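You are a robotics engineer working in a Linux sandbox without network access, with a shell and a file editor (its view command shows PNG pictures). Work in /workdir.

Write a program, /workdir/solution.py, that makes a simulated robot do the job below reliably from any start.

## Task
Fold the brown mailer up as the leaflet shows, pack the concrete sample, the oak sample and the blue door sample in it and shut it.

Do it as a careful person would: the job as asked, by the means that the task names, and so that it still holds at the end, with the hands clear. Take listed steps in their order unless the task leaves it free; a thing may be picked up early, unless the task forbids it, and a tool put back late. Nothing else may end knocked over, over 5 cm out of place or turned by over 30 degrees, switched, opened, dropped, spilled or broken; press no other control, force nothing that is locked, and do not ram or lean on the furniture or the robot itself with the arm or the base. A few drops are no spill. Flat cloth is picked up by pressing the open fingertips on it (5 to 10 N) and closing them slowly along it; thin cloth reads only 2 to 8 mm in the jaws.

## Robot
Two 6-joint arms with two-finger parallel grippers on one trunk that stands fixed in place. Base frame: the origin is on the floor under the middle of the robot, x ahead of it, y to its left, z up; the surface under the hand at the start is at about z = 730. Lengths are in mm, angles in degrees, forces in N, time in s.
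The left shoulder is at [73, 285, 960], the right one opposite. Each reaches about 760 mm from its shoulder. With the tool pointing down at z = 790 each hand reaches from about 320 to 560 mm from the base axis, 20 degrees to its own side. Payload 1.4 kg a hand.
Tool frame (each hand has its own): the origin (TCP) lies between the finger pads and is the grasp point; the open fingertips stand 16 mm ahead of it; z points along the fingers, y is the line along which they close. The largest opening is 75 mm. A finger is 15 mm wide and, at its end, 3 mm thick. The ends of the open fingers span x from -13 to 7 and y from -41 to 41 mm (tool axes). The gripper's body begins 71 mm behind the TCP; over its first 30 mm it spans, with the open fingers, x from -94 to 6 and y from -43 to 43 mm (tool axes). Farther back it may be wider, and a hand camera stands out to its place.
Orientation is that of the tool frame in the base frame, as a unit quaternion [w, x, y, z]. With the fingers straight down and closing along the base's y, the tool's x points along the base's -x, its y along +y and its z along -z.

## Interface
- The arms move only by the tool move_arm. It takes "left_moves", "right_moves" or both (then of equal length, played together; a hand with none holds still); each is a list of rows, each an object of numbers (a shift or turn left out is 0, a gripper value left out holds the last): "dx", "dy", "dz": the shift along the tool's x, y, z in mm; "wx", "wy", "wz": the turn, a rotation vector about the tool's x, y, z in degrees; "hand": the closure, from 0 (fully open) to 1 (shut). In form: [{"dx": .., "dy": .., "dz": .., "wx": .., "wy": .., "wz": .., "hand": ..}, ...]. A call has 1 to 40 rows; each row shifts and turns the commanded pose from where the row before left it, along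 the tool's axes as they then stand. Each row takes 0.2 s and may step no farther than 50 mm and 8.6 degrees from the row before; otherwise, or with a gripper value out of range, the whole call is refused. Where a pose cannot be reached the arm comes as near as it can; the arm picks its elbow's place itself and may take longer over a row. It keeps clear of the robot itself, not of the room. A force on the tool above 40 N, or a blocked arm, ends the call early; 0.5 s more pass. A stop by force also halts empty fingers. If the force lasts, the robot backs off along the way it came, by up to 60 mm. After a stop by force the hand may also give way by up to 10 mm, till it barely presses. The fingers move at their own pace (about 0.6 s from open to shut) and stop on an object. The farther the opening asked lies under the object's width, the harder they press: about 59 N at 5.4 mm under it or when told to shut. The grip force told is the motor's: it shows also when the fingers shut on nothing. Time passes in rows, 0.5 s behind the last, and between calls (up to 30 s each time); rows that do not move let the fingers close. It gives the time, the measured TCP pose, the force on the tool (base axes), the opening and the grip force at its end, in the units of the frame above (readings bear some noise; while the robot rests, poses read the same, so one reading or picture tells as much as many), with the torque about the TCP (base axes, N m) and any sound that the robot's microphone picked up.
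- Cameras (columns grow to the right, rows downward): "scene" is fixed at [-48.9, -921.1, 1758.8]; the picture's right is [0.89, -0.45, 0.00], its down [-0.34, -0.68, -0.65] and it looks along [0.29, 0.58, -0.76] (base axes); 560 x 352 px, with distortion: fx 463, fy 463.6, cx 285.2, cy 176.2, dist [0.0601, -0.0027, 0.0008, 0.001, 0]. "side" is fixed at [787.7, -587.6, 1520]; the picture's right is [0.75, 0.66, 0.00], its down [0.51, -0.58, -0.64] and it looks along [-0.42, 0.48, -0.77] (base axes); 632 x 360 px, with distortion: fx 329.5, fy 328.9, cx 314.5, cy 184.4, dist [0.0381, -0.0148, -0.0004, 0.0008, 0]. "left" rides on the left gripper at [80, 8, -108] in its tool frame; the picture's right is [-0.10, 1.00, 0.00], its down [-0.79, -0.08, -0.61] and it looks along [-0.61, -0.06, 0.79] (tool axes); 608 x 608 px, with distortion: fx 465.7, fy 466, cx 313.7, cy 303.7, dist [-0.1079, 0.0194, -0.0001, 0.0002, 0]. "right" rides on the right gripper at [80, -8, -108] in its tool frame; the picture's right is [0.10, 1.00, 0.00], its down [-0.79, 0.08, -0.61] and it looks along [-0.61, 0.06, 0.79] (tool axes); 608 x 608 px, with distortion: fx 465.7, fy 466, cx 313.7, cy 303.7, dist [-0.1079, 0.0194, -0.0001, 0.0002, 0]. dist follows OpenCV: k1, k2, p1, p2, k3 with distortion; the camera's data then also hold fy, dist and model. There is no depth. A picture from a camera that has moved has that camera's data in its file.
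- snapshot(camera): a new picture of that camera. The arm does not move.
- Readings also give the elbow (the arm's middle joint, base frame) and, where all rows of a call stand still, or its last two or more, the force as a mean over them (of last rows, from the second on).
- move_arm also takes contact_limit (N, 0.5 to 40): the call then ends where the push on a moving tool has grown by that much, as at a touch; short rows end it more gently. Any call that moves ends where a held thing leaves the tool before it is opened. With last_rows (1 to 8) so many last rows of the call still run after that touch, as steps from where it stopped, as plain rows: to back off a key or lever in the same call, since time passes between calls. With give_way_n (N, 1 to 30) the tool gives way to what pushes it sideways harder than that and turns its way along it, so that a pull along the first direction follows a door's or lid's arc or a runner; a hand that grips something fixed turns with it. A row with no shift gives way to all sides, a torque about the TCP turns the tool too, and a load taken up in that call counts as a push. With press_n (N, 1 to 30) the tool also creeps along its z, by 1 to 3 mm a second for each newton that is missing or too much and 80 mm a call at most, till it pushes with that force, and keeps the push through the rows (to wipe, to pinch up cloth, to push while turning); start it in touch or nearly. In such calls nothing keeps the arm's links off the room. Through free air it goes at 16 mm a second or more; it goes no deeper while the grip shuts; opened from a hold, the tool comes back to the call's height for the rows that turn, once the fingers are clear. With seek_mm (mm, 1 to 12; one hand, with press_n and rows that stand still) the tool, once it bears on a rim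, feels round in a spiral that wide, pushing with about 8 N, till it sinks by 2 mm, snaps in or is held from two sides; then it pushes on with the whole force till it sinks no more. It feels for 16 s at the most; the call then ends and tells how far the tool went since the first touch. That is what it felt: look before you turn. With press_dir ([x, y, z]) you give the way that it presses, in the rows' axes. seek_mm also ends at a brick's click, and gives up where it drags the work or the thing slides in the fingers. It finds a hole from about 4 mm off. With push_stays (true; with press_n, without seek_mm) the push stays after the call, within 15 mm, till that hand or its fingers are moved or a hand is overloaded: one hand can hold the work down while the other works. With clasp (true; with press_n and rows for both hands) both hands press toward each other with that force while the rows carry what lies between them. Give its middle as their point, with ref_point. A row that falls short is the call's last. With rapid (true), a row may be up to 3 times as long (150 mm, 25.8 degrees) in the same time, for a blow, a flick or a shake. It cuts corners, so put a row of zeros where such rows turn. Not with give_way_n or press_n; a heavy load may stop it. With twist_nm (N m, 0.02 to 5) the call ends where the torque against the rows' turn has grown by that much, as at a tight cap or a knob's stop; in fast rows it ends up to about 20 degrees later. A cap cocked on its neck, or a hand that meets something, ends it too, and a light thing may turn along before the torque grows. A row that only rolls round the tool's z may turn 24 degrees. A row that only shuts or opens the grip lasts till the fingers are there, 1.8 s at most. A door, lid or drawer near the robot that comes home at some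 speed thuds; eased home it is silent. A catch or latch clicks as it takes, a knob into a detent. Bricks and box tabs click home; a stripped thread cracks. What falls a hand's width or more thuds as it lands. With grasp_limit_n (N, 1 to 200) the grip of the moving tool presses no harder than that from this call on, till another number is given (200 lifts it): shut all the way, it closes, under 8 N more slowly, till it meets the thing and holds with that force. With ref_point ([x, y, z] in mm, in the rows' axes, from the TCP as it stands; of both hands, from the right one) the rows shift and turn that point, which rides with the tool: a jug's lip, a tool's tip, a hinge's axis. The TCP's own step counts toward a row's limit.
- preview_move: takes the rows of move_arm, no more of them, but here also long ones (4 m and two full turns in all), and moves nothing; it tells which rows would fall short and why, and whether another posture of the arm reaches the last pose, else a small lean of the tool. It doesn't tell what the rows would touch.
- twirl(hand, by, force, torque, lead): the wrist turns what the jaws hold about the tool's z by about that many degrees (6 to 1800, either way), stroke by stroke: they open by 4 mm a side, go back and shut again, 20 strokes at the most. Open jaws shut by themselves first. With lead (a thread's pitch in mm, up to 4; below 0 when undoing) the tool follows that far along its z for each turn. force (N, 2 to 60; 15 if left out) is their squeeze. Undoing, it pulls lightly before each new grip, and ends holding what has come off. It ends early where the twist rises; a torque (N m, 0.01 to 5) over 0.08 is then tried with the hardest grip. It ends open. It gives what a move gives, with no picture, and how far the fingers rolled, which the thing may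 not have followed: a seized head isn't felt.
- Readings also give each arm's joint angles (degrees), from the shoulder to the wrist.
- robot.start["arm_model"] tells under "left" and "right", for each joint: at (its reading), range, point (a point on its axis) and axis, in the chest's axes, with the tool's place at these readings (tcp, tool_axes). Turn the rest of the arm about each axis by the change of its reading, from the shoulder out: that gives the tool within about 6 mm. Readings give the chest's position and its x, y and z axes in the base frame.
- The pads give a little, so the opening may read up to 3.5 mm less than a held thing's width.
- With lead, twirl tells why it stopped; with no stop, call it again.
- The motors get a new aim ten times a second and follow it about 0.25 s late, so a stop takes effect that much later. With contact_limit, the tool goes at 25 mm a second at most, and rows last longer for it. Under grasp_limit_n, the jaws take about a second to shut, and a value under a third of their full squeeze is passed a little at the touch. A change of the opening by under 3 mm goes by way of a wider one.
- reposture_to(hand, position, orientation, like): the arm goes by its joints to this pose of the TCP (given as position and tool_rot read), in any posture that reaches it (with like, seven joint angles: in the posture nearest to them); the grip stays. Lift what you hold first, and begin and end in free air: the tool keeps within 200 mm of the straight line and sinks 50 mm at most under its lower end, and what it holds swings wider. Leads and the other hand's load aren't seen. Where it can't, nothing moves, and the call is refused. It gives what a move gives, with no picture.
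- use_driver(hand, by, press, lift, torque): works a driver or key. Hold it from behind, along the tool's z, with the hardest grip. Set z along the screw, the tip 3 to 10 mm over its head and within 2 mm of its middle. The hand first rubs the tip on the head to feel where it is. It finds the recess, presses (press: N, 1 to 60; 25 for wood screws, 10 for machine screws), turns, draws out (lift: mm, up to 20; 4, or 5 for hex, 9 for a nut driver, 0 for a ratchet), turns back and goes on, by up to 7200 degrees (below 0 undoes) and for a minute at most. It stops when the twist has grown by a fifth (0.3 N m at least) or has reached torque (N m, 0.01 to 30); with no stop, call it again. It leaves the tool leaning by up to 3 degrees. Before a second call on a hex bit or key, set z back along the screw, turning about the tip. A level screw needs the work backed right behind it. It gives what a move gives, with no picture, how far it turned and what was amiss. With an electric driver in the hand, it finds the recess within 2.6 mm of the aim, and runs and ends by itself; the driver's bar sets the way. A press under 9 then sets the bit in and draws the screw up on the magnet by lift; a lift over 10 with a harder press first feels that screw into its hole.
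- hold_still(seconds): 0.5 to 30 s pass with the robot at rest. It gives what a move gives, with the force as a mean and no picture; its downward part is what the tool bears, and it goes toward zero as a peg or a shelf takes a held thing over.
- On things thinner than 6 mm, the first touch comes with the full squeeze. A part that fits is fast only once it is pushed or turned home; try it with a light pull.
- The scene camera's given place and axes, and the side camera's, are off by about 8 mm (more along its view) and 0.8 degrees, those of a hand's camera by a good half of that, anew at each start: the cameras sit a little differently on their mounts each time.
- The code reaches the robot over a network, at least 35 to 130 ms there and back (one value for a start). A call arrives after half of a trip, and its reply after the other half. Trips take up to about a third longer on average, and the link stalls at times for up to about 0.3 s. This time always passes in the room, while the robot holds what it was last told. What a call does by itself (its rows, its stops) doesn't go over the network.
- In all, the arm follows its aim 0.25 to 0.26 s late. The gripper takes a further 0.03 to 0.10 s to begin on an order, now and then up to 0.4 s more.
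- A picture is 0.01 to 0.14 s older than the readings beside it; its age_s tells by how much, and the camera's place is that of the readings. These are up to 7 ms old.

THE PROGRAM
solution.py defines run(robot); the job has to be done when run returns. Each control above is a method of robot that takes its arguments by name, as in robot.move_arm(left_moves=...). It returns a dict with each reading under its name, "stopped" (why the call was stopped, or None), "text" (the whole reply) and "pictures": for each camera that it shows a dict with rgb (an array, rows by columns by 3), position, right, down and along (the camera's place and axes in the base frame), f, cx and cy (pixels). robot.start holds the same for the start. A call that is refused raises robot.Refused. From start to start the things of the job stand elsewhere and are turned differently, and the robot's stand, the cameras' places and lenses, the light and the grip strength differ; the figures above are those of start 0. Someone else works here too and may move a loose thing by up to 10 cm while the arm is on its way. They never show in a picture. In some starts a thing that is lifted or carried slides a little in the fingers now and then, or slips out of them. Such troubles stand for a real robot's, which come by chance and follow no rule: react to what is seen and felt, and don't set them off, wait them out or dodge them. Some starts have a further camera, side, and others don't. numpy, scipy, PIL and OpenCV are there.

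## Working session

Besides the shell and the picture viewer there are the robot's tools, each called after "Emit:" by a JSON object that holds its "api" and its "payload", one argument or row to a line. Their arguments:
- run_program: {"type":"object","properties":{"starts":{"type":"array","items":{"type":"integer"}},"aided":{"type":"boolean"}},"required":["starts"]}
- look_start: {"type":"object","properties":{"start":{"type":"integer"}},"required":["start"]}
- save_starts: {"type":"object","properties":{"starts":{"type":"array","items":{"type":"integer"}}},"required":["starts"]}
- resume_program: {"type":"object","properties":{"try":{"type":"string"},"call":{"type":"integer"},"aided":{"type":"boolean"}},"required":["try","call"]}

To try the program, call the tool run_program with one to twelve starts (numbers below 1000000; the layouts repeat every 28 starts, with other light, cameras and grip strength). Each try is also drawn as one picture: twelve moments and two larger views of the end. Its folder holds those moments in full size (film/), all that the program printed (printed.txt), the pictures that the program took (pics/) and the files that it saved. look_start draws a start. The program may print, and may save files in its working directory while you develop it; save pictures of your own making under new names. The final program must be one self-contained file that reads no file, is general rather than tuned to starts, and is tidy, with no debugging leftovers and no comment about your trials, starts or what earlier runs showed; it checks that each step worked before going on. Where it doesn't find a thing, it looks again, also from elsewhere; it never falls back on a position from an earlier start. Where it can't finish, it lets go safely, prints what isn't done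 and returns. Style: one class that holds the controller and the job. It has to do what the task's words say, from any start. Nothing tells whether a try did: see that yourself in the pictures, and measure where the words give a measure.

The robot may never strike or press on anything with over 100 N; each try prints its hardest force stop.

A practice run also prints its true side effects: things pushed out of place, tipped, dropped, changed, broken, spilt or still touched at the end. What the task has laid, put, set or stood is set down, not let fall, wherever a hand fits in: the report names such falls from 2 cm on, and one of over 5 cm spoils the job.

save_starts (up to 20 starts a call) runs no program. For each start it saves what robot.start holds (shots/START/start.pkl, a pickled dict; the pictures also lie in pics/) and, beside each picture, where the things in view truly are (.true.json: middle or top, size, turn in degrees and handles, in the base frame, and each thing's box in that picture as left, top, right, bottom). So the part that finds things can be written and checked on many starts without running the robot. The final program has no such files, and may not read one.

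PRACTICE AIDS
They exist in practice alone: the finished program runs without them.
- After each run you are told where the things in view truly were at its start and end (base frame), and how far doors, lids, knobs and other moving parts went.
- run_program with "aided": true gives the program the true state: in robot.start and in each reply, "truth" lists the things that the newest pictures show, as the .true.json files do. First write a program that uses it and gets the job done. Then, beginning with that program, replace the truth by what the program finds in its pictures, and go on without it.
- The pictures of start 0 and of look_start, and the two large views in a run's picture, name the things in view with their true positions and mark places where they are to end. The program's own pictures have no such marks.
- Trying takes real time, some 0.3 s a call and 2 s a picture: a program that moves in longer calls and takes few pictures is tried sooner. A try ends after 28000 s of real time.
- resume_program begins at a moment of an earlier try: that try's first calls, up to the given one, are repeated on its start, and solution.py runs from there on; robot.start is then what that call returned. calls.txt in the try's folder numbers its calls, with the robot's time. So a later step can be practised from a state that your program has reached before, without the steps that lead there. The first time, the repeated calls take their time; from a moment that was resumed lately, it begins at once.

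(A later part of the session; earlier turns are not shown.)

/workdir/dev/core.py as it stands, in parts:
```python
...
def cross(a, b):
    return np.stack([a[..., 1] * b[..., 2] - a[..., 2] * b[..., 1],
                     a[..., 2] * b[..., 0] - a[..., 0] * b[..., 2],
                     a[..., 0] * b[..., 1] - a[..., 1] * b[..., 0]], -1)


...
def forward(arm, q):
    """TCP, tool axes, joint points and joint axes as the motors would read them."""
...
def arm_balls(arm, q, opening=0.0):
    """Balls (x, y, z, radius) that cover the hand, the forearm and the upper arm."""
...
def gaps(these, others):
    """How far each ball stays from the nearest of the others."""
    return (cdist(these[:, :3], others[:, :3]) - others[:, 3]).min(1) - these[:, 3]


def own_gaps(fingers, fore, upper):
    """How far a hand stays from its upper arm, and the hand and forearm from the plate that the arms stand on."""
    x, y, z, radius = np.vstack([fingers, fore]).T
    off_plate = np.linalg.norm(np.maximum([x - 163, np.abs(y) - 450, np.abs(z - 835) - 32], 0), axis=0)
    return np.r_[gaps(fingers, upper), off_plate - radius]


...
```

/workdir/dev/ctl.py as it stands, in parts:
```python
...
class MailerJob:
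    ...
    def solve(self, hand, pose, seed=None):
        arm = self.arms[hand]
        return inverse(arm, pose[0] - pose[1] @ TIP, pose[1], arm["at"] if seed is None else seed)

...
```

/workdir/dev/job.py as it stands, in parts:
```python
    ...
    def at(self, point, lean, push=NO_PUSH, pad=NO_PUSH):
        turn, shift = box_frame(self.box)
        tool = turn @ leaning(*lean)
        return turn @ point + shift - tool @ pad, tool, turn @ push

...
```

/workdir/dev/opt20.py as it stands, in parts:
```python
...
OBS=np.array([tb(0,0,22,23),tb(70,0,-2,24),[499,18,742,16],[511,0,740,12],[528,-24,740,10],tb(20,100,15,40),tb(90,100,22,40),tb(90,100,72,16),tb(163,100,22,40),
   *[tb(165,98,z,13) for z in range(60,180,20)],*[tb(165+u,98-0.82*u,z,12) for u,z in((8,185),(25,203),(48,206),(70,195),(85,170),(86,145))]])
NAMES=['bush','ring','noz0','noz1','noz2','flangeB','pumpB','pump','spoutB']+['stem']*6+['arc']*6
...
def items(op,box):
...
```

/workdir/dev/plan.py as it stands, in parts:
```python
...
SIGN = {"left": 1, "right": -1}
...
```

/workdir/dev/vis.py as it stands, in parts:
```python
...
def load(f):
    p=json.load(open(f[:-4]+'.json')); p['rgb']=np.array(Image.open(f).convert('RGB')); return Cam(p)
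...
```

```bash
cd /workdir/dev; cat > c.py <<'E'
exec(open('opt20.py').read())
d=load('086_start104','peeled')
def amp(h,q):
    t,_,p,a=forward(d.arms[h],q); J=np.vstack([cross(a,t-p).T/1000,a.T]); return np.linalg.norm(np.linalg.inv(J.T)[:3],axis=0)
for box,h in(((430,-186,14.8),'left'),((431,-160,14.3),'left'),((430,-130,0),'left'),((430,-130,0),'right'),((443,-159,-13),'right')):
    d.box=np.array(box); y=SIGN[h]
    for lean in((20,-48*y,180),(32,-44*y,180)):
        for Y,z in((265,48),(243,4)):
            p=d.at([0,Y*y,z],lean); q=d.solve(h,p)[0]; A=arm_balls(d.arms[h],q); g=gaps(OBS,np.vstack(A)); o=own_gaps(*A)
            print(box,h,lean,np.round(q),amp(h,q),'own',round(o.min()),o.argmin(),NAMES[g.argmin()],round(g.min()),'cam',A[0][12][:3])
print({k:(v['centre'],v['size']) for k,v in d.things.items() if 'mailer' not in k and 'size' in v})
E
python c.py; grep -B12 -A3 "STOP stopped in row 6" ../runs/086_start104/log.txt | head -3 | cut -c1-200; ls ../runs/086_start104/film | head -50 | tr '\n' ' '
```

```text
(430, -186, 14.8) left (20, -48, 180) [ 21.  27. 145. -38.  64.  52.] [3.5 5.1 4.3 5.6 2.5 2.8] own 41 33 bush 33 cam [230.1 123.9 842.8]
(430, -186, 14.8) left (20, -48, 180) [ 25.  41. 141. -48.  67.  54.] [3.4 4.8 4.3 5.2 2.4 2.5] own 47 33 bush -2 cam [235.7 102.6 798.8]
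(430, -186, 14.8) left (32, -44, 180) [ 28.  24. 151. -44.  80.  53.] [3.8 5.6 4.2 5.8 2.9 2.5] own 29 33 bush 41 cam [217.9 104.  828.7]
(430, -186, 14.8) left (32, -44, 180) [ 31.  38. 146. -54.  82.  55.] [3.6 5.1 4.2 5.4 2.7 2.3] own 37 33 bush 15 cam [223.5  82.7 784.7]
(431, -160, 14.3) left (20, -48, 180) [ 16.  27. 146. -35.  60.  46.] [3.6 5.1 4.3 5.7 2.4 3. ] own 45 33 bush 25 cam [233.8 151.6 842.8]
(431, -160, 14.3) left (20, -48, 180) [ 19.  40. 142. -46.  63.  50.] [3.4 4.9 4.3 5.4 2.4 2.8] own 50 33 bush -2 cam [239.3 130.3 798.8]
(431, -160, 14.3) left (32, -44, 180) [ 22.  23. 152. -44.  75.  48.] [3.9 5.7 4.2 6.1 2.9 2.7] own 32 33 bush 29 cam [221.5 131.8 828.7]
(431, -160, 14.3) left (32, -44, 180) [ 26.  37. 148. -55.  78.  51.] [3.7 5.3 4.2 5.6 2.8 2.5] own 40 33 bush 8 cam [226.9 110.5 784.7]
(430, -130, 0) left (20, -48, 180) [  5.  37. 118.  -1.  46.  20.] [2.7 3.9 5.  5.  1.2 3.4] own 127 33 bush 10 cam [315.9 220.7 842.8]
(430, -130, 0) left (20, -48, 180) [  8.  46. 118. -12.  48.  24.] [2.7 3.9 5.  4.9 1.3 3.2] own 127 33 bush -12 cam [315.9 198.7 798.8]
(430, -130, 0) left (32, -44, 180) [  8.  31. 130. -20.  56.  24.] [3.  4.2 4.6 4.9 1.8 2.8] own 110 33 bush 9 cam [299.  204.5 828.7]
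(430, -130, 0) left (32, -44, 180) [ 12.  41. 130. -31.  58.  28.] [2.9 4.2 4.6 4.8 1.9 2.6] own 111 33 bush -16 cam [299.  182.5 784.7]
(430, -130, 0) right (20, 48, 180) [-31.  57.  76.  64.  43. -38.] [2.3 4.3 7.6 5.3 0.7 3.2] own 130 33 noz2 375 cam [ 315.9 -480.7  842.8]
(430, -130, 0) right (20, 48, 180) [-29.  60.  82.  52.  43. -34.] [2.3 4.1 7.  5.2 0.6 3.3] own 127 33 noz2 351 cam [ 315.9 -458.7  798.8]
(430, -130, 0) right (32, 44, 180) [-32.  45.  97.  39.  42. -32.] [2.5 3.9 6.  5.2 0.1 3.7] own 111 33 noz2 374 cam [ 299.  -464.5  828.7]
(430, -130, 0) right (32, 44, 180) [-30.  49. 102.  27.  42. -28.] [2.6 3.8 5.7 5.3 0.1 3.8] own 111 33 noz2 351 cam [ 299.  -442.5  784.7]
(443, -159, -13) right (20, 48, 180) [-40.  46.  98.  48.  43. -31.] [2.6 3.9 5.9 5.1 0.5 3.7] own 67 33 noz2 409 cam [ 253.  -475.   842.8]
(443, -159, -13) right (20, 48, 180) [-37.  51. 102.  36.  42. -27.] [2.6 3.8 5.7 5.3 0.4 3.9] own 69 33 noz2 386 cam [ 257.9 -453.6  798.8]
(443, -159, -13) right (32, 44, 180) [-40.  36. 115.  24.  42. -25.] [2.8 3.9 5.1 5.5 0.2 4.2] own 51 33 noz2 409 cam [ 240.1 -455.5  828.7]
(443, -159, -13) right (32, 44, 180) [-37.  42. 119.  11.  43. -20.] [2.9 4.  5.  5.6 0.4 4.3] own 58 33 noz2 385 cam [ 245.1 -434.   784.7]
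{'concrete sample': ([-49.0, -650.0, 738.0], [48.0, 75.0, 16.0]), 'oak sample': ([60.0, -701.0, 738.0], [48.0, 75.0, 16.0]), 'blue door sample': ([166.0, -681.0, 738.0], [48.0, 75.0, 16.0]), 'soap pump flange': ([491.0, 181.0, 760.0], [40.0, 40.0, 44.0]), 'spout bush': ([407.0, 124.0, 747.0], [34.0, 34.0, 35.0]), 'soap pump': ([541.0, 131.0, 778.0], [25.0, 25.0, 79.0]), 'spout trim ring': ([456.0, 74.0, 736.0], [42.0, 42.0, 13.0]), 'soap nozzle': ([511.0, 0.0, 742.0], [25.0, 68.0, 24.0]), 'swivel spout': ([598.0, 20.0, 842.0], [25.0, 134.0, 216.0]), 'leaflet': ([431.0, -727.0, 863.0], [420.0, 193.0, 265.0])}
849    roll_side>grip_ear>fly r(14 -101 118) e(-1 -1 1) F(-3 1 -1) w52  
850    roll_side>grip_ear r(55 -99 49) e(-0 1 1) F(-2 1 1) w52  
851    roll_side>grip_ear r(54 -100 47) e(-2 0 -1) F(0 -1 -0) w2 front=86 Rbe=90 
00_0s.png 01_34s.png 02_89s.png 03_135s.png 04_233s.png 05_325s.png 06_502s.png 07_691s.png 08_854s.png 09_998s.png 10_1237s.png 11_1386s.png 
```

```bash
cd /workdir/dev && ls && wc -l core.py model.py see.py plan.py ctl.py job.py && cat job.py
```

```text
base.py
build.py
c.py
c2.py
cal1.py
cal2.py
cal3.py
core.py
core_v4.py
core_v7.py
core_v8.py
core_v9.py
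ctl.py
ctl_v2.py
ctl_v3.py
ctl_v4.py
ctl_v6.py
ctl_v7.py
ctl_v8.py
ctl_v9.py
devx.py
dry.py
dry20.py
e1.py
e2.py
e3.py
e4.py
e5.py
e6.py
e7.py
e8.py
e9.py
ed.py
ev.py
ev2.py
final_a.py
final_b.py
final_c.py
flat.py
g_back.npy
g_ear1.npy
g_ear2.npy
g_flat.npy
g_side1.npy
g_side1R.npy
g_side2.npy
geo.py
job.py
job_v1.py
job_v2.py
job_v3.py
job_v4.py
job_v5.py
job_v6.py
job_v7.py
job_v8.py
job_v9.py
k1.py
k2.py
kin.py
lay.py
lk.py
mc.py
model.py
model_v8.py
model_v9.py
mont.py
mt.py
o1.py
off.py
old
ops.pkl
opt20.py
p1.py
p2.py
p3.py
p4.py
plan.py
plan_v2.py
plan_v3.py
plan_v4.py
plan_v7.py
plan_v8.py
plan_v9.py
s0.txt
s1.txt
see.py
see_v2.py
see_v3.py
see_v8.py
see_v9.py
st20.py
st20_0.pkl
st20_1.pkl
st21.py
vis.py
why.py
x.py
x_drag.py
x_front.py
   219 core.py
   120 model.py
   276 see.py
   112 plan.py
   410 ctl.py
   811 job.py
  1948 total

    # ---- steps that are checked
    def achieve(self, what, done, step, hoped=None, tries=3):
        """Do a step and look at the box, till the step is seen to be done."""
        for _ in range(tries):
            if done():
                return
            self.log("STEP", what)  # dev
            try:
                step()
            except Setback as trouble:
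                print(f"While I tried to {what}: {trouble}")
                self.withdraw()
            self.look(hoped)
        if not done():
            raise Setback(f"I could not {what}")

    def withdraw(self):
        """Let go of the card and back both hands out."""
        self.empty_hand()
        for hand in HANDS:
            if self.tip_pose(hand)[0][2] < TABLE + 290:
                with suppress(Setback):
                    self.let_go(hand, max(self.opening[hand], 12.0))

    def box_at(self, pose):
        off = self.box - pose
        return np.linalg.norm(off[:2]) < 16 and abs(wrap(off[2])) < 5

    def bring_to(self, station):
        move, hoped, tries = (self.carry, {"front": 86}, 4) if self.folds["front"] > 55 else (self.slide_blank, {}, 12)
        goal = self.station(station)
        self.achieve("move the mailer", lambda: self.box_at(goal), lambda: move(goal), hoped, tries)

    # ---- strokes in the box's frame
    def at(self, point, lean, push=NO_PUSH, pad=NO_PUSH):
        turn, shift = box_frame(self.box)
        tool = turn @ leaning(*lean)
        return turn @ point + shift - tool @ pad, tool, turn @ push

    def upright(self, hand, point):
        """An orientation that reaches a point well: leaning outward the farther away it is."""
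        out = point[:2] - self.arms[hand]["point"][0][:2]
        tilt = np.radians(np.clip((np.linalg.norm(out) - 435) / 4.4, 0, 50))
        return tool_axes([*(unit(out) * np.sin(tilt)), -np.cos(tilt)], [*-out, 0])

    def press_on(self, poses, force, above=60.0):
        """Put shut fingertips on places and press."""
        for hand, pose in poses.items():
            self.fly(hand, backed(pose, above), SHUT)
        self.play({hand: self.tip_path(hand, [backed(pose, 10)])
                   + self.tip_path(hand, [backed(pose, 0), (*pose[:2], -force * EZ)], 6)
                   for hand, pose in poses.items()})

    def hold(self, hand, xy, lean, above=60.0):
        pose = self.at([*xy, CARD + 2], lean)
        if self.solve(hand, pose)[1] > 3:
            pose = pose[0], self.upright(hand, pose[0])
        self.press_on({hand: pose}, 22.0, above)

    def drag(self, tracks, force):
        """Press fingertips on a thing and slide it along their tracks of places and orientations."""
        self.press_on({hand: track[0] for hand, track in tracks.items()}, force)
        paths = {}
        for hand, track in tracks.items():
            track = [*track, (track[-1][0] + 6 * unit(track[-1][0] - track[-2][0] + 1e-6), track[-1][1])]
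            way = [(b, tool, force * (0.5 * unit(b - a + 1e-6) - EZ)) for (a, _), (b, tool) in zip(track, track[1:])]
            paths[hand] = self.tip_path(hand, way + [(*track[-1], -force * EZ)], 40)
        self.play(paths)
        self.lift_off(tracks, 50)

    def follow(self, hand, knots, step=12.0):
        """Carry the shut fingertips over places on panels: (panel, place, crease angles, lean)."""
        self.stroke(hand, [self.at(face_point(*knot), knot[3]) for knot in knots], SHUT, step)

    # ---- moving the mailer
    def slide_blank(self, goal):
        """Slide the flat blank's middle to its place, then turn it there, as far as the hands reach in one go.

        The fingertips creep over the card, so they go farther than the blank is to."""
        def path(shift, spin, count):
            way = zip(np.linspace(start, start + shift, count), np.linspace(0, spin, count) + self.box[2])
            return [np.r_[(middle - rot(EZ, heading) @ BLANK_MIDDLE)[:2], heading] for middle, heading in way]

        start, end = (box_frame(pose)[0] @ BLANK_MIDDLE + box_frame(pose)[1] for pose in (self.box, goal))
        spin = wrap(goal[2] - self.box[2]) * (np.linalg.norm(end - start) < 45)
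        count = int(max(np.linalg.norm(end - start) / 10, abs(spin) / 2.2)) + 3
        poses = path(1.08 * (end - start), 1.4 * spin + np.clip(spin, -2, 2), count)
        tracks = np.array([PRESS_SPOTS @ turn.T + shift for turn, shift in map(box_frame, poses)])
        ease = {}
        for hand in HANDS:
            reach = np.linalg.norm(tracks[..., :2] - self.arms[hand]["point"][0][:2], axis=2)
            ease[hand] = np.minimum.accumulate(np.minimum(np.minimum(550 - reach, reach - 240), tracks[..., 0] - 335))
        apart = tracks[:, :, None, :2] - tracks[:, None, :, :2]
        both = np.minimum(np.minimum(ease["left"][:, :, None], ease["right"][:, None]),
                          np.minimum.accumulate(np.minimum(apart[..., 1] - 110, np.linalg.norm(apart, axis=3) - 190)))
        steps = int((both.max((1, 2)) > 0).sum())
        if steps >= 3:
            spots = dict(zip(HANDS, np.unravel_index(both[steps - 1].argmax(), both.shape[1:])))
        else:
            hand, steps = max(HANDS, key=lambda hand: SIGN[hand] * start[1]), count
            off_middle = np.linalg.norm(PRESS_SPOTS - BLANK_MIDDLE, axis=1)
            spots = {hand: np.argmax(5 * np.minimum(ease[hand][-1], 0) - off_middle)}
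        self.log("slide", self.box, steps, count, [PRESS_SPOTS[i] for i in spots.values()])  # dev
        self.drag({hand: [(point, self.upright(hand, point)) for point in tracks[:steps, spot]]
                   for hand, spot in spots.items()}, 12)
        self.box = path(end - start, spin, count)[steps - 1]

    def carry(self, goal):
        """Draw the box toward a pose by its front wall, gripped the way round in which the wrist rolls the farthest."""
        def pose(box, y):
            (turn, shift), (wall, foot) = box_frame(box), panel_frames(dict(front=87))["front"]
            tip = turn @ (wall @ [-104, 28 * y, HINGE_Z] + foot) + shift
            return tip, turn @ tool_axes(wall @ rot(EZ, -22 * y) @ EX, y * EY), NO_PUSH

        def reach(y):
            return len(list(takewhile(lambda box: self.ease("right", backed(pose(box, y), 75)) > 2, boxes)))

        start = np.r_[self.box[:2], goal[2] + wrap(self.box[2] - goal[2])]
        knots = [start, *(box for box in self.site["passes"] if start[2] < box[2] < goal[2]), goal]
        boxes = [box for a, b in zip(knots, knots[1:]) for box in np.linspace(a, b, 12)]
        y = max((-1, 1), key=reach)
        boxes = boxes[:reach(y) or None]
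        self.fly("right", backed(pose(start, y), 75), 49.0)
        self.stroke("right", [pose(start, y)], step=20)
        self.stroke("right", [pose(start, y)], SHUT)
        self.stroke("right", [raised(pose(box, y), 1.5) for box in boxes] + [pose(boxes[-1], y)] * 2, step=15)
        self.box = boxes[-1]
        self.stroke("right", [pose(self.box, y)], 49.0)
        self.lift_off(["right"])

    # ---- folding the tray
    def peel(self, hand, hinge, outward, length, start, top, camera, force, sideways=0.0):
        """Raise a flap by the friction of one open finger's pad against its edge, and ease it back.

        The second finger stays low and keeps the panel behind the crease down. The other hand holds the blank
        and pushes back. After a slip, the finger bears harder on the table."""
        hinge, outward, holder = np.array([*hinge, 2.0]), np.array([*outward, 0.0]), OTHER[hand]
        held, weight = self.tip_pose(holder)[:2], self.push[holder]
        start = np.clip(start, 0, 25)
        lower = np.clip(length * np.sin(np.radians(start)) - 1, 0, 8)

        def pose(angle, push, beyond=0.0, above=0.0, up=0.0):
            radial = outward * np.cos(np.radians(angle)) + EZ * np.sin(np.radians(angle))
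            tilt = np.degrees(np.arcsin((max(lower, 5) + 2 - 0.88 * length * radial[2]) / OPEN))
            lean = (*(-tilt * outward + sideways * cross(EZ, outward))[:2], camera)
            tool = leaning(*lean)
            pad = np.array([2 - np.clip(30 * tool[2, 0], -4.5, 4.5), OPEN / 2 * np.sign(tool[:, 1] @ outward), -lower])
            return self.at(hinge + (length + beyond) * radial + above * EZ, lean, up * EZ - push * radial, pad)

        def braced(way, step):
            paths = {hand: [], holder: []}
            for knot in way:
                path, before = self.tip_path(hand, [knot], step), self.aim[holder]
                after = self.tip_path(holder, [(*held, weight - 0.4 * knot[2] * [1, 1, 0])])[-1]
                paths[hand] += path
                paths[holder] += list(np.linspace(before, after, len(path) + 1)[1:])
            self.play(paths)

        def slipped():
            short = self.tip_pose(hand)[0] - self.tip_at(hand, self.joints(hand))[0]
            return short @ box_frame(self.box)[0] @ outward > 14

        down = min(4.0 + 3 * self.slips, 10) if start < 5 else 0.0
        arc = [pose(angle, force, up=2) for angle in np.linspace(start, top, 6)[1:]]
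        self.fly(hand, pose(start, 0, 10, 50), OPEN)
        self.stroke(hand, [pose(start, 0, 5, 7)], step=25)
        braced([pose(start, 0, 4, -1), pose(start, 0, 4, -1.5, -down), pose(start, force / 2, 0, -1.5, -down),
                pose(start, force, 0, -1.5, -down * 0.75)], 3)
        for part in (arc[:2], arc[2:]):
            if slipped():
                print("The finger slipped off a flap's edge.")
                self.slips += 1
                braced([pose(top / 4, 0, 3), pose(top / 2, 0, 3)], 6)
                break
            braced(part, 4)
        else:
            self.slips = 0
            braced([pose(top * 0.75, force * 0.8), pose(top / 2, force * 0.6), pose(top / 2, 0, 3)], 6)
        self.stroke(hand, [pose(top / 2, 0, 14), pose(top / 2, 0, 20, 40)], step=20)
        self.lift_off([holder])

    def slip_under(self, hand, edge, outward, lean):
        """Bring the shut fingertips, just over the table, under a flap's raised edge."""
        edge, outward = np.array([*edge, -(TIP_CORNERS @ leaning(*lean).T)[:, 2].min()]), np.array([*outward, 0.0])
        self.fly(hand, self.at(edge + 16 * outward + 45 * EZ, lean), SHUT)
        self.stroke(hand, [self.at(edge + 14 * outward + 8 * EZ, lean)], step=20)
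        self.stroke(hand, [self.at(edge + 8 * outward + EZ, lean), self.at(edge - 12 * outward + EZ, lean)], step=6)

    def peel_tuck(self):
        self.bring_to("flat")
        self.hold("left", (-10, 0), (40, 20, 270))
        self.peel("right", (254, 30), (1, 0), 65.7, self.folds["tuck"], 41, 270, 12)

    def peel_front(self):
        self.bring_to("flat")
        self.hold("right", (30, -45), (-40, 5, 255))
        self.peel("left", (-61.5, -45), (-1, 0), 72.8, self.folds["front"], 41, 270, 15, -22)

    def edge_height(self, side):
        return panel_point(side + " inner", [0, 252.9 * SIGN[side], 0], self.folds)[2]

    def peel_side(self, side):
        self.bring_to("side edges")
        y, start = SIGN[side], np.degrees(np.arcsin(np.clip(self.edge_height(side) / 73.1, 0, 0.5)))
        self.hold(OTHER[side], (-25, -150 * y), (10, 10 * y, 180 - 20 * y))
        self.peel(side, (-26, 179.8 * y), (0, y), 73.1, start, 48, 180, 13, -14 * y)

    def raise_front(self):
        def knots(*rows):
            return [("front", (-121, -45), dict(front=angle), (lean, 5, 270)) for angle, lean in rows]

        self.achieve("lift the front wall's edge", lambda: self.folds["front"] > 11.5, self.peel_front,
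                     {"front": 14}, 5)
        self.bring_to("flat")
        self.hold("right", (30, -45), (-40, 5, 255))
        self.slip_under("left", (-132, -45), (-1, 0), (48, 5, 270))
        self.follow("left", knots((30, 48), (50, 48), (70, 48), (90, 48), (110, 45), (125, 42), (140, 42), (148, 42)))
        self.stroke("left", [self.at(face_point(*knots((148, 42))[0]), (42, 5, 270), 10 * unit([1, 0, -1.4]))])
        self.wait(DWELL)
        self.follow("left", knots((125, 42), (105, 45), (85, 45), (60, 45)))
        self.lift_off(HANDS)

    def raise_back(self):
        """Lead the tuck flap up and over, which raises the lid and the back wall."""
        def knots(*rows):
            return [("tuck", (298, -35), dict(back=back, lid=lid, tuck=tuck), lean) for back, lid, tuck, lean in rows]

        low, middle, high = (-42, 38, 245), (-32, 30, 250), (-20, 18, 255)
        self.bring_to("back wall")
        self.hold("left", *self.site["holding"], 45)
        self.slip_under("right", (317, -35), (1, 0), low)
        self.follow("right", knots((3, 3, 26, low), (22, 14, 25, low), (40, 16, 24, middle), (60, 17, 24, middle),
                                   *((angle, 17, 24, high) for angle in (78, 94, 108)),
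                                   *((angle, 18, 24, high) for angle in (120, 135, 143))), 18)
        self.wait(DWELL)
        self.follow("right", knots((135, 12, 18, high), (120, 10, 17, high), (105, 8, 17, high), (95, 6, 17, high),
                                   (80, 3, 17, high), (64, 0, 17, middle)), 25)
        self.lift_off(["left"], 45)

    def fold_ear(self, side, wall, holding):
        ear, y = f"{side} {wall} ear", SIGN[side]
        self.bring_to(ear)
        self.hold(OTHER[side], (-5, -150 * y), holding)
        leans, place = EAR_LEANS[ear], (85.5, 146 * y) if wall == "back" else (-85.5, 142 * y)
        sweep = [(min(self.folds[ear], 0), self.folds[wall]), *EAR_SWEEP[1:]]
        knots = [(ear, place, {ear: angle, wall: given}, lean) for (angle, given), lean in zip(sweep, leans)]
        ready = face_point(*knots[0], gap=9)
        self.fly(side, self.at(ready + [0, 45 * y, 30], leans[0]), SHUT)
        self.stroke(side, [self.at(ready + [0, 25 * y, 5], leans[0]), self.at(ready, leans[0])])
        self.follow(side, knots)
        self.wait(DWELL)
        self.follow(side, knots[-2:3:-1])
        self.stroke(side, [self.at(face_point(*knots[4], gap=12), leans[4])])
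        self.lift_off(HANDS)

    def grip_ear(self, side):
        """Pinch a back ear, and with it stand the back wall upright and press the box down.
< truncated lines 367-626 >
...es[name], style))
        pose = grasp_pose(self.samples[name], style)
        self.stroke(self.picker, [raised(pose, 24)], step=25)
        self.stroke(self.picker, [pose], step=8, grasp_limit_n=200)
        self.stroke(self.picker, [pose], SHUT)
        if not self.holds_sample():
            raise Setback(f"the fingers missed the {name} sample")
        self.failed_grasps[name] = 0
        return pose

    def round_base(self, start, end):
        """Poses that lead from one toward another: if the arm has far to turn, by an arc round its base."""
        first, last = (self.solve(self.picker, pose)[0] for pose in (start, end))
        count = 2 * int(abs(last[0] - first[0]) / 55)
        return [start, *(self.tip_at(self.picker, q) for q in np.linspace(first, last, count + 2)[1:-1])]

    def transfer(self, name, style, goal, above):
        """Pick a sample up and set it down at a pose, by way of poses above. If that fails, put it back."""
        pose = self.grasp(name, style)
        way = [*self.round_base(raised(pose, 40), above[0]), *above]
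        try:
            self.stroke(self.picker, way, step=25, carrying=True)
            self.set_sample_down(goal)
        except Setback:
            here = self.tip_pose(self.picker)
            if self.holds_sample():
                nearest = np.argmin([np.linalg.norm((knot[0] - here[0])[:2]) for knot in way])
                clear = raised(here, max(way[nearest][0][2] - here[0][2], 0))
                self.stroke(self.picker, [clear, *way[nearest::-1]], step=25)
                self.set_sample_down(pose)
            elif self.locked and self.over_floor(here[0]):
                self.lost_over_box.add(name)
            raise

    def nudge(self, name):
        """Slide a sample with the fingertips to where the hand can grasp it.

        They press on its top. Far away they lean too much to hold there, so they draw it by a side."""
        place = self.samples[name]
        middle = np.array([*place[:2], TABLE])
        out = middle - self.arms[self.picker]["point"][0]
        far = np.linalg.norm(out[:2]) > 605

        def promise(shift):
            clutter = self.clutter(name, place + shift / 2, (2, 2)) + self.clutter(name, place + shift, (6, 20))
            clutter += far * self.clutter(name, place - 45 * unit(shift), (-12, -12))
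            away = np.linalg.norm((place + shift)[:2] - self.site["handy"])
            return min(self.best_style(place + shift, tilts=(0,))[0], 8) - clutter / 2 - away / 15

        bearings = place[2] + np.arange(0, 360, 90 if far else 30)
        shift = max((rot(EZ, bearing) @ [length, 0, 0] for length in (55, 110) for bearing in bearings), key=promise)
        if far:
            side = ((sample_corners(place) - middle) @ unit(shift)).max()
            points = middle + 4 * EZ + np.linspace(-22 * unit(shift), shift - 10 * unit(shift), 8) - side * unit(shift)
            tools = [rot(EZ, np.degrees(np.arctan2(out[1], out[0]))) @ leaning(x, 0, 270) for x in (25, 35, 45, 55)]
        else:
            points = middle + 18 * EZ + np.linspace(NO_PUSH, shift, 8) + 8 * unit(shift)
            tools = [self.upright(self.picker, middle),
                     *(leaning(-22, y * SIGN[self.picker], side) for y in (-20, 0) for side in (90, 270))]
        tool = max(tools, key=lambda tool: min(6, *(self.ease(self.picker, (points[i], tool)) for i in (0, -1))))
        self.log("nudge", name, place, shift, [self.ease(self.picker, (points[i], tool)) for i in (0, -1)])  # dev
        self.drag({self.picker: [(point, tool) for point in points]}, 2.0 if far else 9.0)
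        self.failed_grasps[name] = 0
        self.samples[name] = place + shift

    def set_aside(self, name):
        """Move a sample to a free spot, or else nearer to the hand. Tells whether it was moved."""
        ease, style = self.best_style(self.samples[name])
        if ease < 2 or self.hard_to_grasp(name):
            self.nudge(name)
            self.find_samples()
            return True
        spot = self.free_spot(name, style)
        self.log("aside", name, self.samples[name], round(ease), style, spot)  # dev
        if spot is None:
            return False
        goal = grasp_pose(spot, style)
        self.transfer(name, style, goal, [raised(goal, 40)])
        self.samples[name] = spot
        self.stroke(self.picker, [raised(goal, 30)], step=15)
        self.close_look(name, goal)
        return True

    def despite_trouble(self, what, step, tries):
        """Repeat a step with the samples till it tells that it is done. After a setback, find them again."""
        for _ in range(tries):
            try:
                if step():
                    return
            except Setback as trouble:
                print(f"While I tried to {what}: {trouble}")
                self.empty_hand()
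                if self.tip_pose(self.picker)[0][2] < TABLE + 90:
                    with suppress(Setback):
                        self.stroke(self.picker, [self.tip_pose(self.picker)], max(self.opening[self.picker], 52.0))
                        self.stroke(self.picker, [raised(self.tip_pose(self.picker), 100)], step=20)
                self.look()
                self.find_samples()
        raise Setback(f"I could not {what}")

    def clear_one(self):
        """Set aside one sample that lies in the blank's way or cannot be grasped for packing. Tells if none is left."""
        awkward = [name for name, place in self.samples.items()
                   if room_to_work(place, self.site) < -6 or self.packing_style(place)[0] < 3]
        return not any(map(self.set_aside, sorted(awkward, key=lambda name: -self.best_style(self.samples[name])[0])))

    def pack_one(self):
        """Bring the first sample that can be moved into the box, or nearer to it. Tells if none is left."""
        self.bring_to("packing")
        for name, place in self.samples.items():
            ease, style = self.packing_style(place)
            if ease >= 1 and not self.hard_to_grasp(name):
                self.put_in(name, style)
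                break
            if self.set_aside(name):
                break
        return not self.samples

    def put_in(self, name, style):
        if len(self.packed) == 2 and not self.lost_over_box:
            self.spread()
        (turn, shift), y = box_frame(self.box), SIGN[self.picker]
        low, high, goal = (grasp_pose([*(turn @ [*xy, 0] + shift)[:2], self.box[2]], (0, PACKING_LEAN, 0), TABLE + CARD)
                           for xy in (self.site["beside"], (-25, 225 * y), (0, SLOTS[len(self.packed)] * y)))
        self.transfer(name, style, goal, [raised(low, 45), raised(high, 112), raised(goal, 112)])
        self.packed.append(name)
        del self.samples[name]
        self.stroke(self.picker, [raised(goal, 30), raised(goal, 110)], step=20)
        self.keep_inside()  # dev
        self.look()

    def spread(self):
        """Part the two samples in the box with the backs of the fingers."""
        pose = self.at([1, SLOTS[2] * SIGN[self.picker], 11], (PACKING_LEAN, 0, 180))
        self.fly(self.picker, raised(pose, 100), 7.5)
        self.stroke(self.picker, [raised(pose, 20), pose], step=15)
        self.glide(self.picker, [(pose, width) for width in (25, 35, 42, 47, 51)])
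        self.stroke(self.picker, [pose], 37.0)
        self.stroke(self.picker, [raised(pose, 110)], step=25)
        self.look()

    def pack(self):
        self.bring_to("packing")
        self.find_samples()
        self.despite_trouble("pack the samples", self.pack_one, 16)
        self.keep_inside()  # dev
        self.mark("packed")  # dev

    # ---- shutting
    def tuck_grip(self, hand, lid, lean, back=0.0, behind=0.0, force=0.0):
        """The pose in which the jaws hold the tuck flap, with the lid and the flap at these angles from upright."""
        folds = dict(back=88, lid=lid + 2, tuck=lean - lid)
        point = panel_point("tuck", [290 + back, 64 * SIGN[hand], HINGE_Z - behind], folds)
        return self.at(point, (lean, 0, 180 - 90 * SIGN[hand]), -force * EZ)

    def grip_tuck(self, hand):
        """Pinch the tuck flap, which holds the lid and presses the box down."""
        self.bring_to("packing")
        lid = self.lid_angle() - 90
        behind = 33 * np.sin(np.radians(26 - lid - self.folds["tuck"]))
        self.fly(hand, self.tuck_grip(hand, lid, 26, 55, behind), OPEN)
        self.stroke(hand, [self.tuck_grip(hand, lid, 26, 0, behind)], step=15)
        self.glide(hand, [(self.tuck_grip(hand, lid, 26), 14)], 4)
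        self.stroke(hand, [self.tuck_grip(hand, lid, 26)], SHUT)
        self.stroke(hand, [self.tuck_grip(hand, lid, 26, force=6), self.tuck_grip(hand, -14, 26, force=8)])

    def fold_wing(self, side):
        self.grip_tuck(OTHER[side])
        y, wing = SIGN[side], side + " wing"
        knots = [(wing, (202, (92.5 + reach) * y), {"back": 88, "lid": -12, wing: angle}, (x, across * y, 180 + 60 * y))
                 for angle, reach, x, across in WING_SWEEP]
        ready = face_point(*knots[0], gap=18)
        self.fly(side, self.at(ready + [0, 40 * y, 20], knots[0][3]), SHUT)
        self.stroke(side, [self.at(ready, knots[0][3])])
        self.follow(side, knots)
        self.stroke(side, [self.at(face_point(*knots[-1]), knots[-1][3], 3 * EX)])
        self.follow(side, knots[-2:2:-1])
        self.lift_off([side])
        self.let_go(OTHER[side])

    def bend_tuck(self):
        """Crease the tuck flap forward, and leave the lid leaning forward."""
        self.grip_tuck("left")
        self.stroke("left", [self.tuck_grip("left", -18, 50, force=3), self.tuck_grip("left", -26, 76)])
        self.wait(3)
        self.stroke("left", [self.tuck_grip("left", -12, 56, force=3), self.tuck_grip("left", 24, 78, force=5)])
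        self.wait(2)
        self.stroke("left", [self.tuck_grip("left", 8, 62, force=2)])
        self.let_go("left")

    def lid_angle(self):
        return self.folds["back"] + self.folds["lid"]

    def ready_lid(self):
        for side in HANDS:
            wing = side + " wing"
            self.achieve(f"fold the {wing} in", lambda: self.folds[wing] > 70, lambda: self.fold_wing(side),
                         {wing: 88, "back": 88, "lid": -6, "tuck": 25})
        self.achieve("bend the tuck flap", lambda: self.folds["tuck"] > 38 and self.lid_angle() > 90, self.bend_tuck,
                     {"back": 90, "lid": 8, "tuck": 49})

    def lid_lean(self, lean=0.0):
        return lean, 0, 180 + 90 * SIGN[self.picker]

    def clasp_lid(self, lid, tuck, reach, lean, slack, along=0.0, down=0.0):
        """The pose in which one fingertip lies on the tuck flap while the other trails over the lid."""
        folds = dict(back=89, lid=lid, tuck=tuck)
        across, normal = rot(EY, -lean) @ EX, panel_frames(folds)["lid"][0][:, 2]
        touch, crease = panel_point("tuck", [254 + reach, 0, 0], folds), panel_point("lid", [254, 0, 0], folds)
        span = crease - touch
        opening = min(max((span @ normal + slack) / (across @ normal), span @ across + slack), OPEN)
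        return self.at(touch + across * opening / 2 + 3 * EX, self.lid_lean(lean), [along, 0, -down]), opening

    def shut_lid(self):
        """Steer the tuck flap inside the front wall and press the lid down, while the picker backs the box up."""
        def behind(gap):
            lean = (-10, 62 * SIGN[hand], 180)
            return self.at(face_point("back", (82, -28 * SIGN[hand]), dict(back=90), lean, gap), lean)

        def on_lid(lid, push=NO_PUSH):
            return self.at(panel_point("lid", [192, 0, 0], dict(back=89, lid=lid)) - 39 * EX, self.lid_lean(), push)

        if self.lid_angle() < 115:
            self.ready_lid()
        self.bring_to("packing")
        hand, lid, tuck = OTHER[self.picker], self.lid_angle() - 89, self.folds["tuck"]
        self.fly(self.picker, raised(behind(25), 40), SHUT)
        self.stroke(self.picker, [behind(12), behind(-2)], step=6)
        start, opening = self.clasp_lid(lid, tuck, 44, 26, 25)
        self.fly(hand, raised(start, 35), opening)
        self.stroke(hand, [raised(start, 8), start])
        self.steer(hand, [*(self.clasp_lid(*row) for row in LID_SWEEP if row[0] > min(lid, 50)),
                          (on_lid(83, [-4, 0, -6]), OPEN), (on_lid(91, [-6, 0, -12]), OPEN)])
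        self.stroke(hand, [on_lid(91, -12 * EZ)], step=6)
        self.wait(DWELL)
        self.stroke(hand, [on_lid(88), raised(on_lid(90), 60)])
        self.lift_off([self.picker])

    def press_lid(self):
        """Press the lid home near its front edge, and feel how far above its seat it stays."""
        hand = OTHER[self.picker]
        *arc, pose = (self.at(panel_point("lid", [235, 0, 0], dict(back=90, lid=lid)), self.lid_lean())
                      for lid in np.linspace(self.lid_angle() - 97, 90, 4))
        self.fly(hand, raised(arc[0], 40), SHUT)
        self.stroke(hand, [*arc, pose, (*pose[:2], -(12 if np.isinf(self.lid_gap) else 22) * EZ)], step=6)
        self.wait(DWELL)
        self.stroke(hand, [(*pose[:2], -3 * EZ)])
        self.lid_gap = self.height_over(hand, pose)
        self.log("gap", self.lid_gap)  # dev
        self.lift_off([hand])

    def lid_down(self):
        return self.lid_angle() > 166

    def tucked(self):
        """Whether the lid is so low, and its flap bent so far, that the flap must stand inside the front wall."""
        return self.lid_down() or (self.lid_angle() > 150 and self.folds["tuck"] > 94)

    def close_lid(self):
        self.achieve("bring the lid down", self.tucked, self.shut_lid, {"back": 89, "lid": 90, "tuck": 88})
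        self.press_lid()

    def shut(self):
        self.ready_lid()
        self.mark("bent")  # dev
        self.achieve("shut the lid", lambda: self.lid_down() and self.lid_gap < 5, self.close_lid,
                     {"lid": 90, "tuck": 88})

    # ---- the job
    def prepare(self):
        for hand in HANDS:
            self.synchronise(hand, self.joints(hand))
        self.park()
        self.find_blank()
        self.take_sights((-85, -45, 0, 45, 85))
        self.mark("sighted")  # dev
        self.survey()
        self.despite_trouble("move the samples out of the blank's way", self.clear_one, 12)
        self.look()
        self.mark("cleared")  # dev

    def work(self):
        stages = [(self.prepare, None), (self.fold_tray, "folding the mailer"), (self.pack, "packing the samples"),
                  (self.shut, "shutting the mailer")]
        for index, (stage, _) in enumerate(stages):
            try:
                stage()
            except Setback as reason:
                print(f"Stopped: {reason}. Not done: {', '.join(name for _, name in stages[index:] if name)}.")
                self.withdraw()
                with suppress(Setback):
                    self.park()
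                return
        print("The mailer is folded, packed and shut.")
```

```bash
cd /workdir/dev && sed -n 225,420p job.py
```

```text
        """Lead the tuck flap up and over, which raises the lid and the back wall."""
        def knots(*rows):
            return [("tuck", (298, -35), dict(back=back, lid=lid, tuck=tuck), lean) for back, lid, tuck, lean in rows]

        low, middle, high = (-42, 38, 245), (-32, 30, 250), (-20, 18, 255)
        self.bring_to("back wall")
        self.hold("left", *self.site["holding"], 45)
        self.slip_under("right", (317, -35), (1, 0), low)
        self.follow("right", knots((3, 3, 26, low), (22, 14, 25, low), (40, 16, 24, middle), (60, 17, 24, middle),
                                   *((angle, 17, 24, high) for angle in (78, 94, 108)),
                                   *((angle, 18, 24, high) for angle in (120, 135, 143))), 18)
        self.wait(DWELL)
        self.follow("right", knots((135, 12, 18, high), (120, 10, 17, high), (105, 8, 17, high), (95, 6, 17, high),
                                   (80, 3, 17, high), (64, 0, 17, middle)), 25)
        self.lift_off(["left"], 45)

    def fold_ear(self, side, wall, holding):
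        ear, y = f"{side} {wall} ear", SIGN[side]
        self.bring_to(ear)
        self.hold(OTHER[side], (-5, -150 * y), holding)
        leans, place = EAR_LEANS[ear], (85.5, 146 * y) if wall == "back" else (-85.5, 142 * y)
        sweep = [(min(self.folds[ear], 0), self.folds[wall]), *EAR_SWEEP[1:]]
        knots = [(ear, place, {ear: angle, wall: given}, lean) for (angle, given), lean in zip(sweep, leans)]
        ready = face_point(*knots[0], gap=9)
        self.fly(side, self.at(ready + [0, 45 * y, 30], leans[0]), SHUT)
        self.stroke(side, [self.at(ready + [0, 25 * y, 5], leans[0]), self.at(ready, leans[0])])
        self.follow(side, knots)
        self.wait(DWELL)
        self.follow(side, knots[-2:3:-1])
        self.stroke(side, [self.at(face_point(*knots[4], gap=12), leans[4])])
        self.lift_off(HANDS)

    def grip_ear(self, side):
        """Pinch a back ear, and with it stand the back wall upright and press the box down.

        The ear is held close to its wall, so that the press does not turn the wall past upright."""
        ear, wall = side + " back ear", self.folds["back"]

        def pose(angle, push=NO_PUSH):
            point = panel_point(ear, [103, 122 * SIGN[side], HINGE_Z], {"back": angle, ear: 90})
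            return self.at(point, (angle - 39, 0, 180), push)

        self.fly(side, backed(pose(wall), 80), 52.0)
        self.stroke(side, [pose(wall)], step=20)
        self.stroke(side, [pose(wall)], SHUT)
        self.stroke(side, [pose(angle) for angle in np.linspace(wall, 86, 5)] + [pose(86, [2, 0, -21])])
        self.folds = {**self.folds, "back": 87}

    def tip_lid_back(self, hand):
        """Bend the lid back a little, out of the hands' way. A push on the tuck flap is too light to turn the box."""
        def pose(angle, gap=0.0):
            point = panel_point("tuck", [300, 38 * SIGN[hand], 6 + gap], dict(back=87, lid=angle, tuck=12))
            return self.at(point, (55, -30 * SIGN[hand], 180))

        self.fly(hand, pose(12, 45), SHUT)
        self.stroke(hand, [pose(12), pose(-10), pose(-26)])
        self.wait(2)
        self.stroke(hand, [pose(-10), pose(0, 45)], step=20)

    def fork(self, side, outer, top, inner, reach, force, x, lean, tilt, outside):
        """The pose in which the leading finger's tip lies on an inner wall while the other finger trails outside."""
        y = SIGN[side]
        lean = (lean, -y * tilt, 180)
        folds = {side + " outer": outer, side + " top": top, side + " inner": inner}
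        touch = face_point(side + " inner", (x, (183.3 + reach) * y), folds, lean, gap=-1.0)
        across = leaning(*lean)[:, 1]
        opening = max(outside - touch[1] * y, 0) / across[1]
        push = force * panel_frames(folds)[side + " inner"][0][:, 2]
        return self.at(touch + across * y * opening / 2, lean, push), opening

    def astride(self, side, z, force=0.0):
        return self.at([10, 99.5 * SIGN[side], z], (40, 0, 180), -force * EZ)

    def straddle(self, side):
        self.fly(side, backed(self.astride(side, 22), 105), 40.0)
        self.stroke(side, [self.astride(side, 22)], step=20)

    def brace(self, side):
        """Pinch a side wall that the fingers straddle, and press it down."""
        self.stroke(side, [self.astride(side, 21)] * 5, SHUT, grasp_limit_n=22)
        self.stroke(side, [self.astride(side, 20, 16)])

    def lock(self, side, clicks):
        """Squeeze a rolled wall, then draw it down with an easy grip. Tells whether its tabs were heard to click in."""
        for height in (26, 23, 20, 20, 18, 18):
            self.stroke(side, [self.astride(side, max(height, 22))], step=6)
            self.stroke(side, [self.astride(side, max(height, 22))], SHUT, grasp_limit_n=200)
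            self.stroke(side, [self.astride(side, height - 6, 3)] * 4, SHUT, grasp_limit_n=5)
            self.stroke(side, [self.astride(side, height - 6)] * 4, 11.0)
            if self.clicks > clicks:
                return True
        return False

    def rolled(self, side):
        return self.folds[side + " outer"] > 78 and self.folds[side + " top"] + self.folds[side + " inner"] > 150

    def roll_side(self, side):
        """Raise a side wall, roll it over the ears and lock it, while the other hand holds the box."""
        if not self.rolled(side):
            if self.folds[side + " top"] + self.folds[side + " inner"] > 70:
                raise Setback("the wall has sprung half open")
            self.loosen_side(side, 9.0)
        self.bring_to("second side" if OTHER[side] in self.locked else "first side")
        y, holder, clicks = SIGN[side], OTHER[side], self.clicks
        if holder in self.locked:
            self.straddle(holder)
            self.brace(holder)
        else:
            self.grip_ear(holder)
        if self.folds["lid"] > -3:
            self.tip_lid_back(side)
        self.look({"back": 87, "lid": -5, holder + " back ear": 88}, [side])
        if self.rolled(side):
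            self.straddle(side)
        else:
            self.slip_under(side, (0, 249 * y), (0, y), (20, -48 * y, 180))
            self.steer(side, [self.fork(side, *row) for row in ROLL_SWEEP])
        if not self.lock(side, clicks):
            self.let_go(side, OPEN)
            raise Setback("its tabs did not click in")
        self.locked.add(side)
        self.brace(side)
        self.let_go(holder)
        self.let_go(side)

    def loosen_side(self, side, height):
        self.achieve(f"lift the {side} side's edge", lambda: self.edge_height(side) > height,
                     lambda: self.peel_side(side), {side + " inner": 12}, 4)

    def fold_tray(self):
        self.bring_to("flat")
        self.take_sights((-60, 0, 60))
        self.note_backdrop()
        self.mark("flat")  # dev
        self.achieve("lift the tuck flap's edge", lambda: self.folds["tuck"] > 11.5, self.peel_tuck, {"tuck": 15}, 5)
        self.achieve("raise the front wall", lambda: self.folds["front"] > 60, self.raise_front,
                     {"front": 85, "left front ear": -12, "right front ear": -12})
        self.mark("front")  # dev
        self.achieve("raise the back wall", lambda: self.folds["back"] > 60, self.raise_back, {"back": 78, "lid": 11})
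        self.mark("walls")  # dev
        for side, wall, holding in EARS:
            ear = f"{side} {wall} ear"
            self.achieve(f"fold the {ear} in", lambda: self.folds[ear] > 60,
                         lambda: self.fold_ear(side, wall, holding),
                         {ear: 88, wall: 72, **({"left front ear": 72} if ear == "left back ear" else {})})
        self.mark("ears")  # dev
        for side in HANDS:
            with suppress(Setback):
                self.loosen_side(side, 13.5)
        self.mark("peeled")  # dev
        for side in (OTHER[self.picker], self.picker):
            self.achieve(f"roll the {side} side wall", lambda: side in self.locked and self.rolled(side),
                         lambda: self.roll_side(side), {**TRAY, **SIDE_WALL[side]})
            self.mark(side)  # dev

    # ---- the samples
    def over_floor(self, points):
        turn, shift = box_frame(self.box)
        return (np.abs((points[..., :2] - shift[:2]) @ turn[:2, :2]) < (58, 95)).all(-1)

    def find_samples(self):
        """Find the samples that are not packed yet, and chart where the mat is free."""
        reach = np.linalg.norm(MAP - self.arms[self.picker]["point"][0][:2], axis=2)
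        in_tray = self.over_floor(MAP) & bool(self.locked)
        allowed = (reach < 730) & ((MAP[..., 0] > 150) | (MAP[..., 1] < -500)) & (MAP[..., 1] < 470) & ~in_tray
        names = [name for name in SAMPLE_COLOURS if name not in self.packed]
        cams = [self.view_from("right", view) for view in (*self.site["views"], LOOKOUTS["right"])]
        for count, view in enumerate(BENCH_VIEWS, 1):
            cams.append(self.view_from("left", view))
            if count < 4:
                continue
            found = {name: search_sample(cams, SAMPLE_COLOURS[name], (self.box, self.folds), allowed) for name in names}
            self.keep_samples(cams, found)  # dev
            if all(places and places[0][1] > 0.6 for places in found.values()):
                break
        self.samples = {name: places[0][0] for name, places in found.items() if places and places[0][1] > 0.45}
        for name in found.keys() - self.samples.keys():
            if name not in self.lost_over_box:
                raise Setback(f"the {name} sample is not in sight")
            print(f"The {name} sample slipped out over the box and is not on the table, so it lies in the box.")
            self.packed.append(name)
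        self.lost_over_box &= set(self.packed)
        self.free = np.max([chart(cam, cam["mat"]) for cam in cams], 0) > 0.5
        for place in self.samples.values():
            self.free |= footprint(place, (12, 12))

    def survey(self):
        """Find the samples, and choose a site where only they and the blank lie."""
        for self.site, _ in product(SITES, range(3)):
            self.find_samples()
            outlines = np.split(cells(placed(OUTLINES, self.box, self.folds)), OUTLINE_ENDS)
            outlines += [cells(sample_corners(place)[:4]) for place in self.samples.values()]
            others = ~self.free & (grow(paint(MAP.shape[:2], outlines), 4) == 0)
            centre, radius = self.site["swept"][0]
            needed = (np.linalg.norm(MAP - centre, axis=2) < radius - 25) & (MAP - centre > (-110, -50)).all(2)
            self.log("survey", (needed & others).sum())  # dev
```

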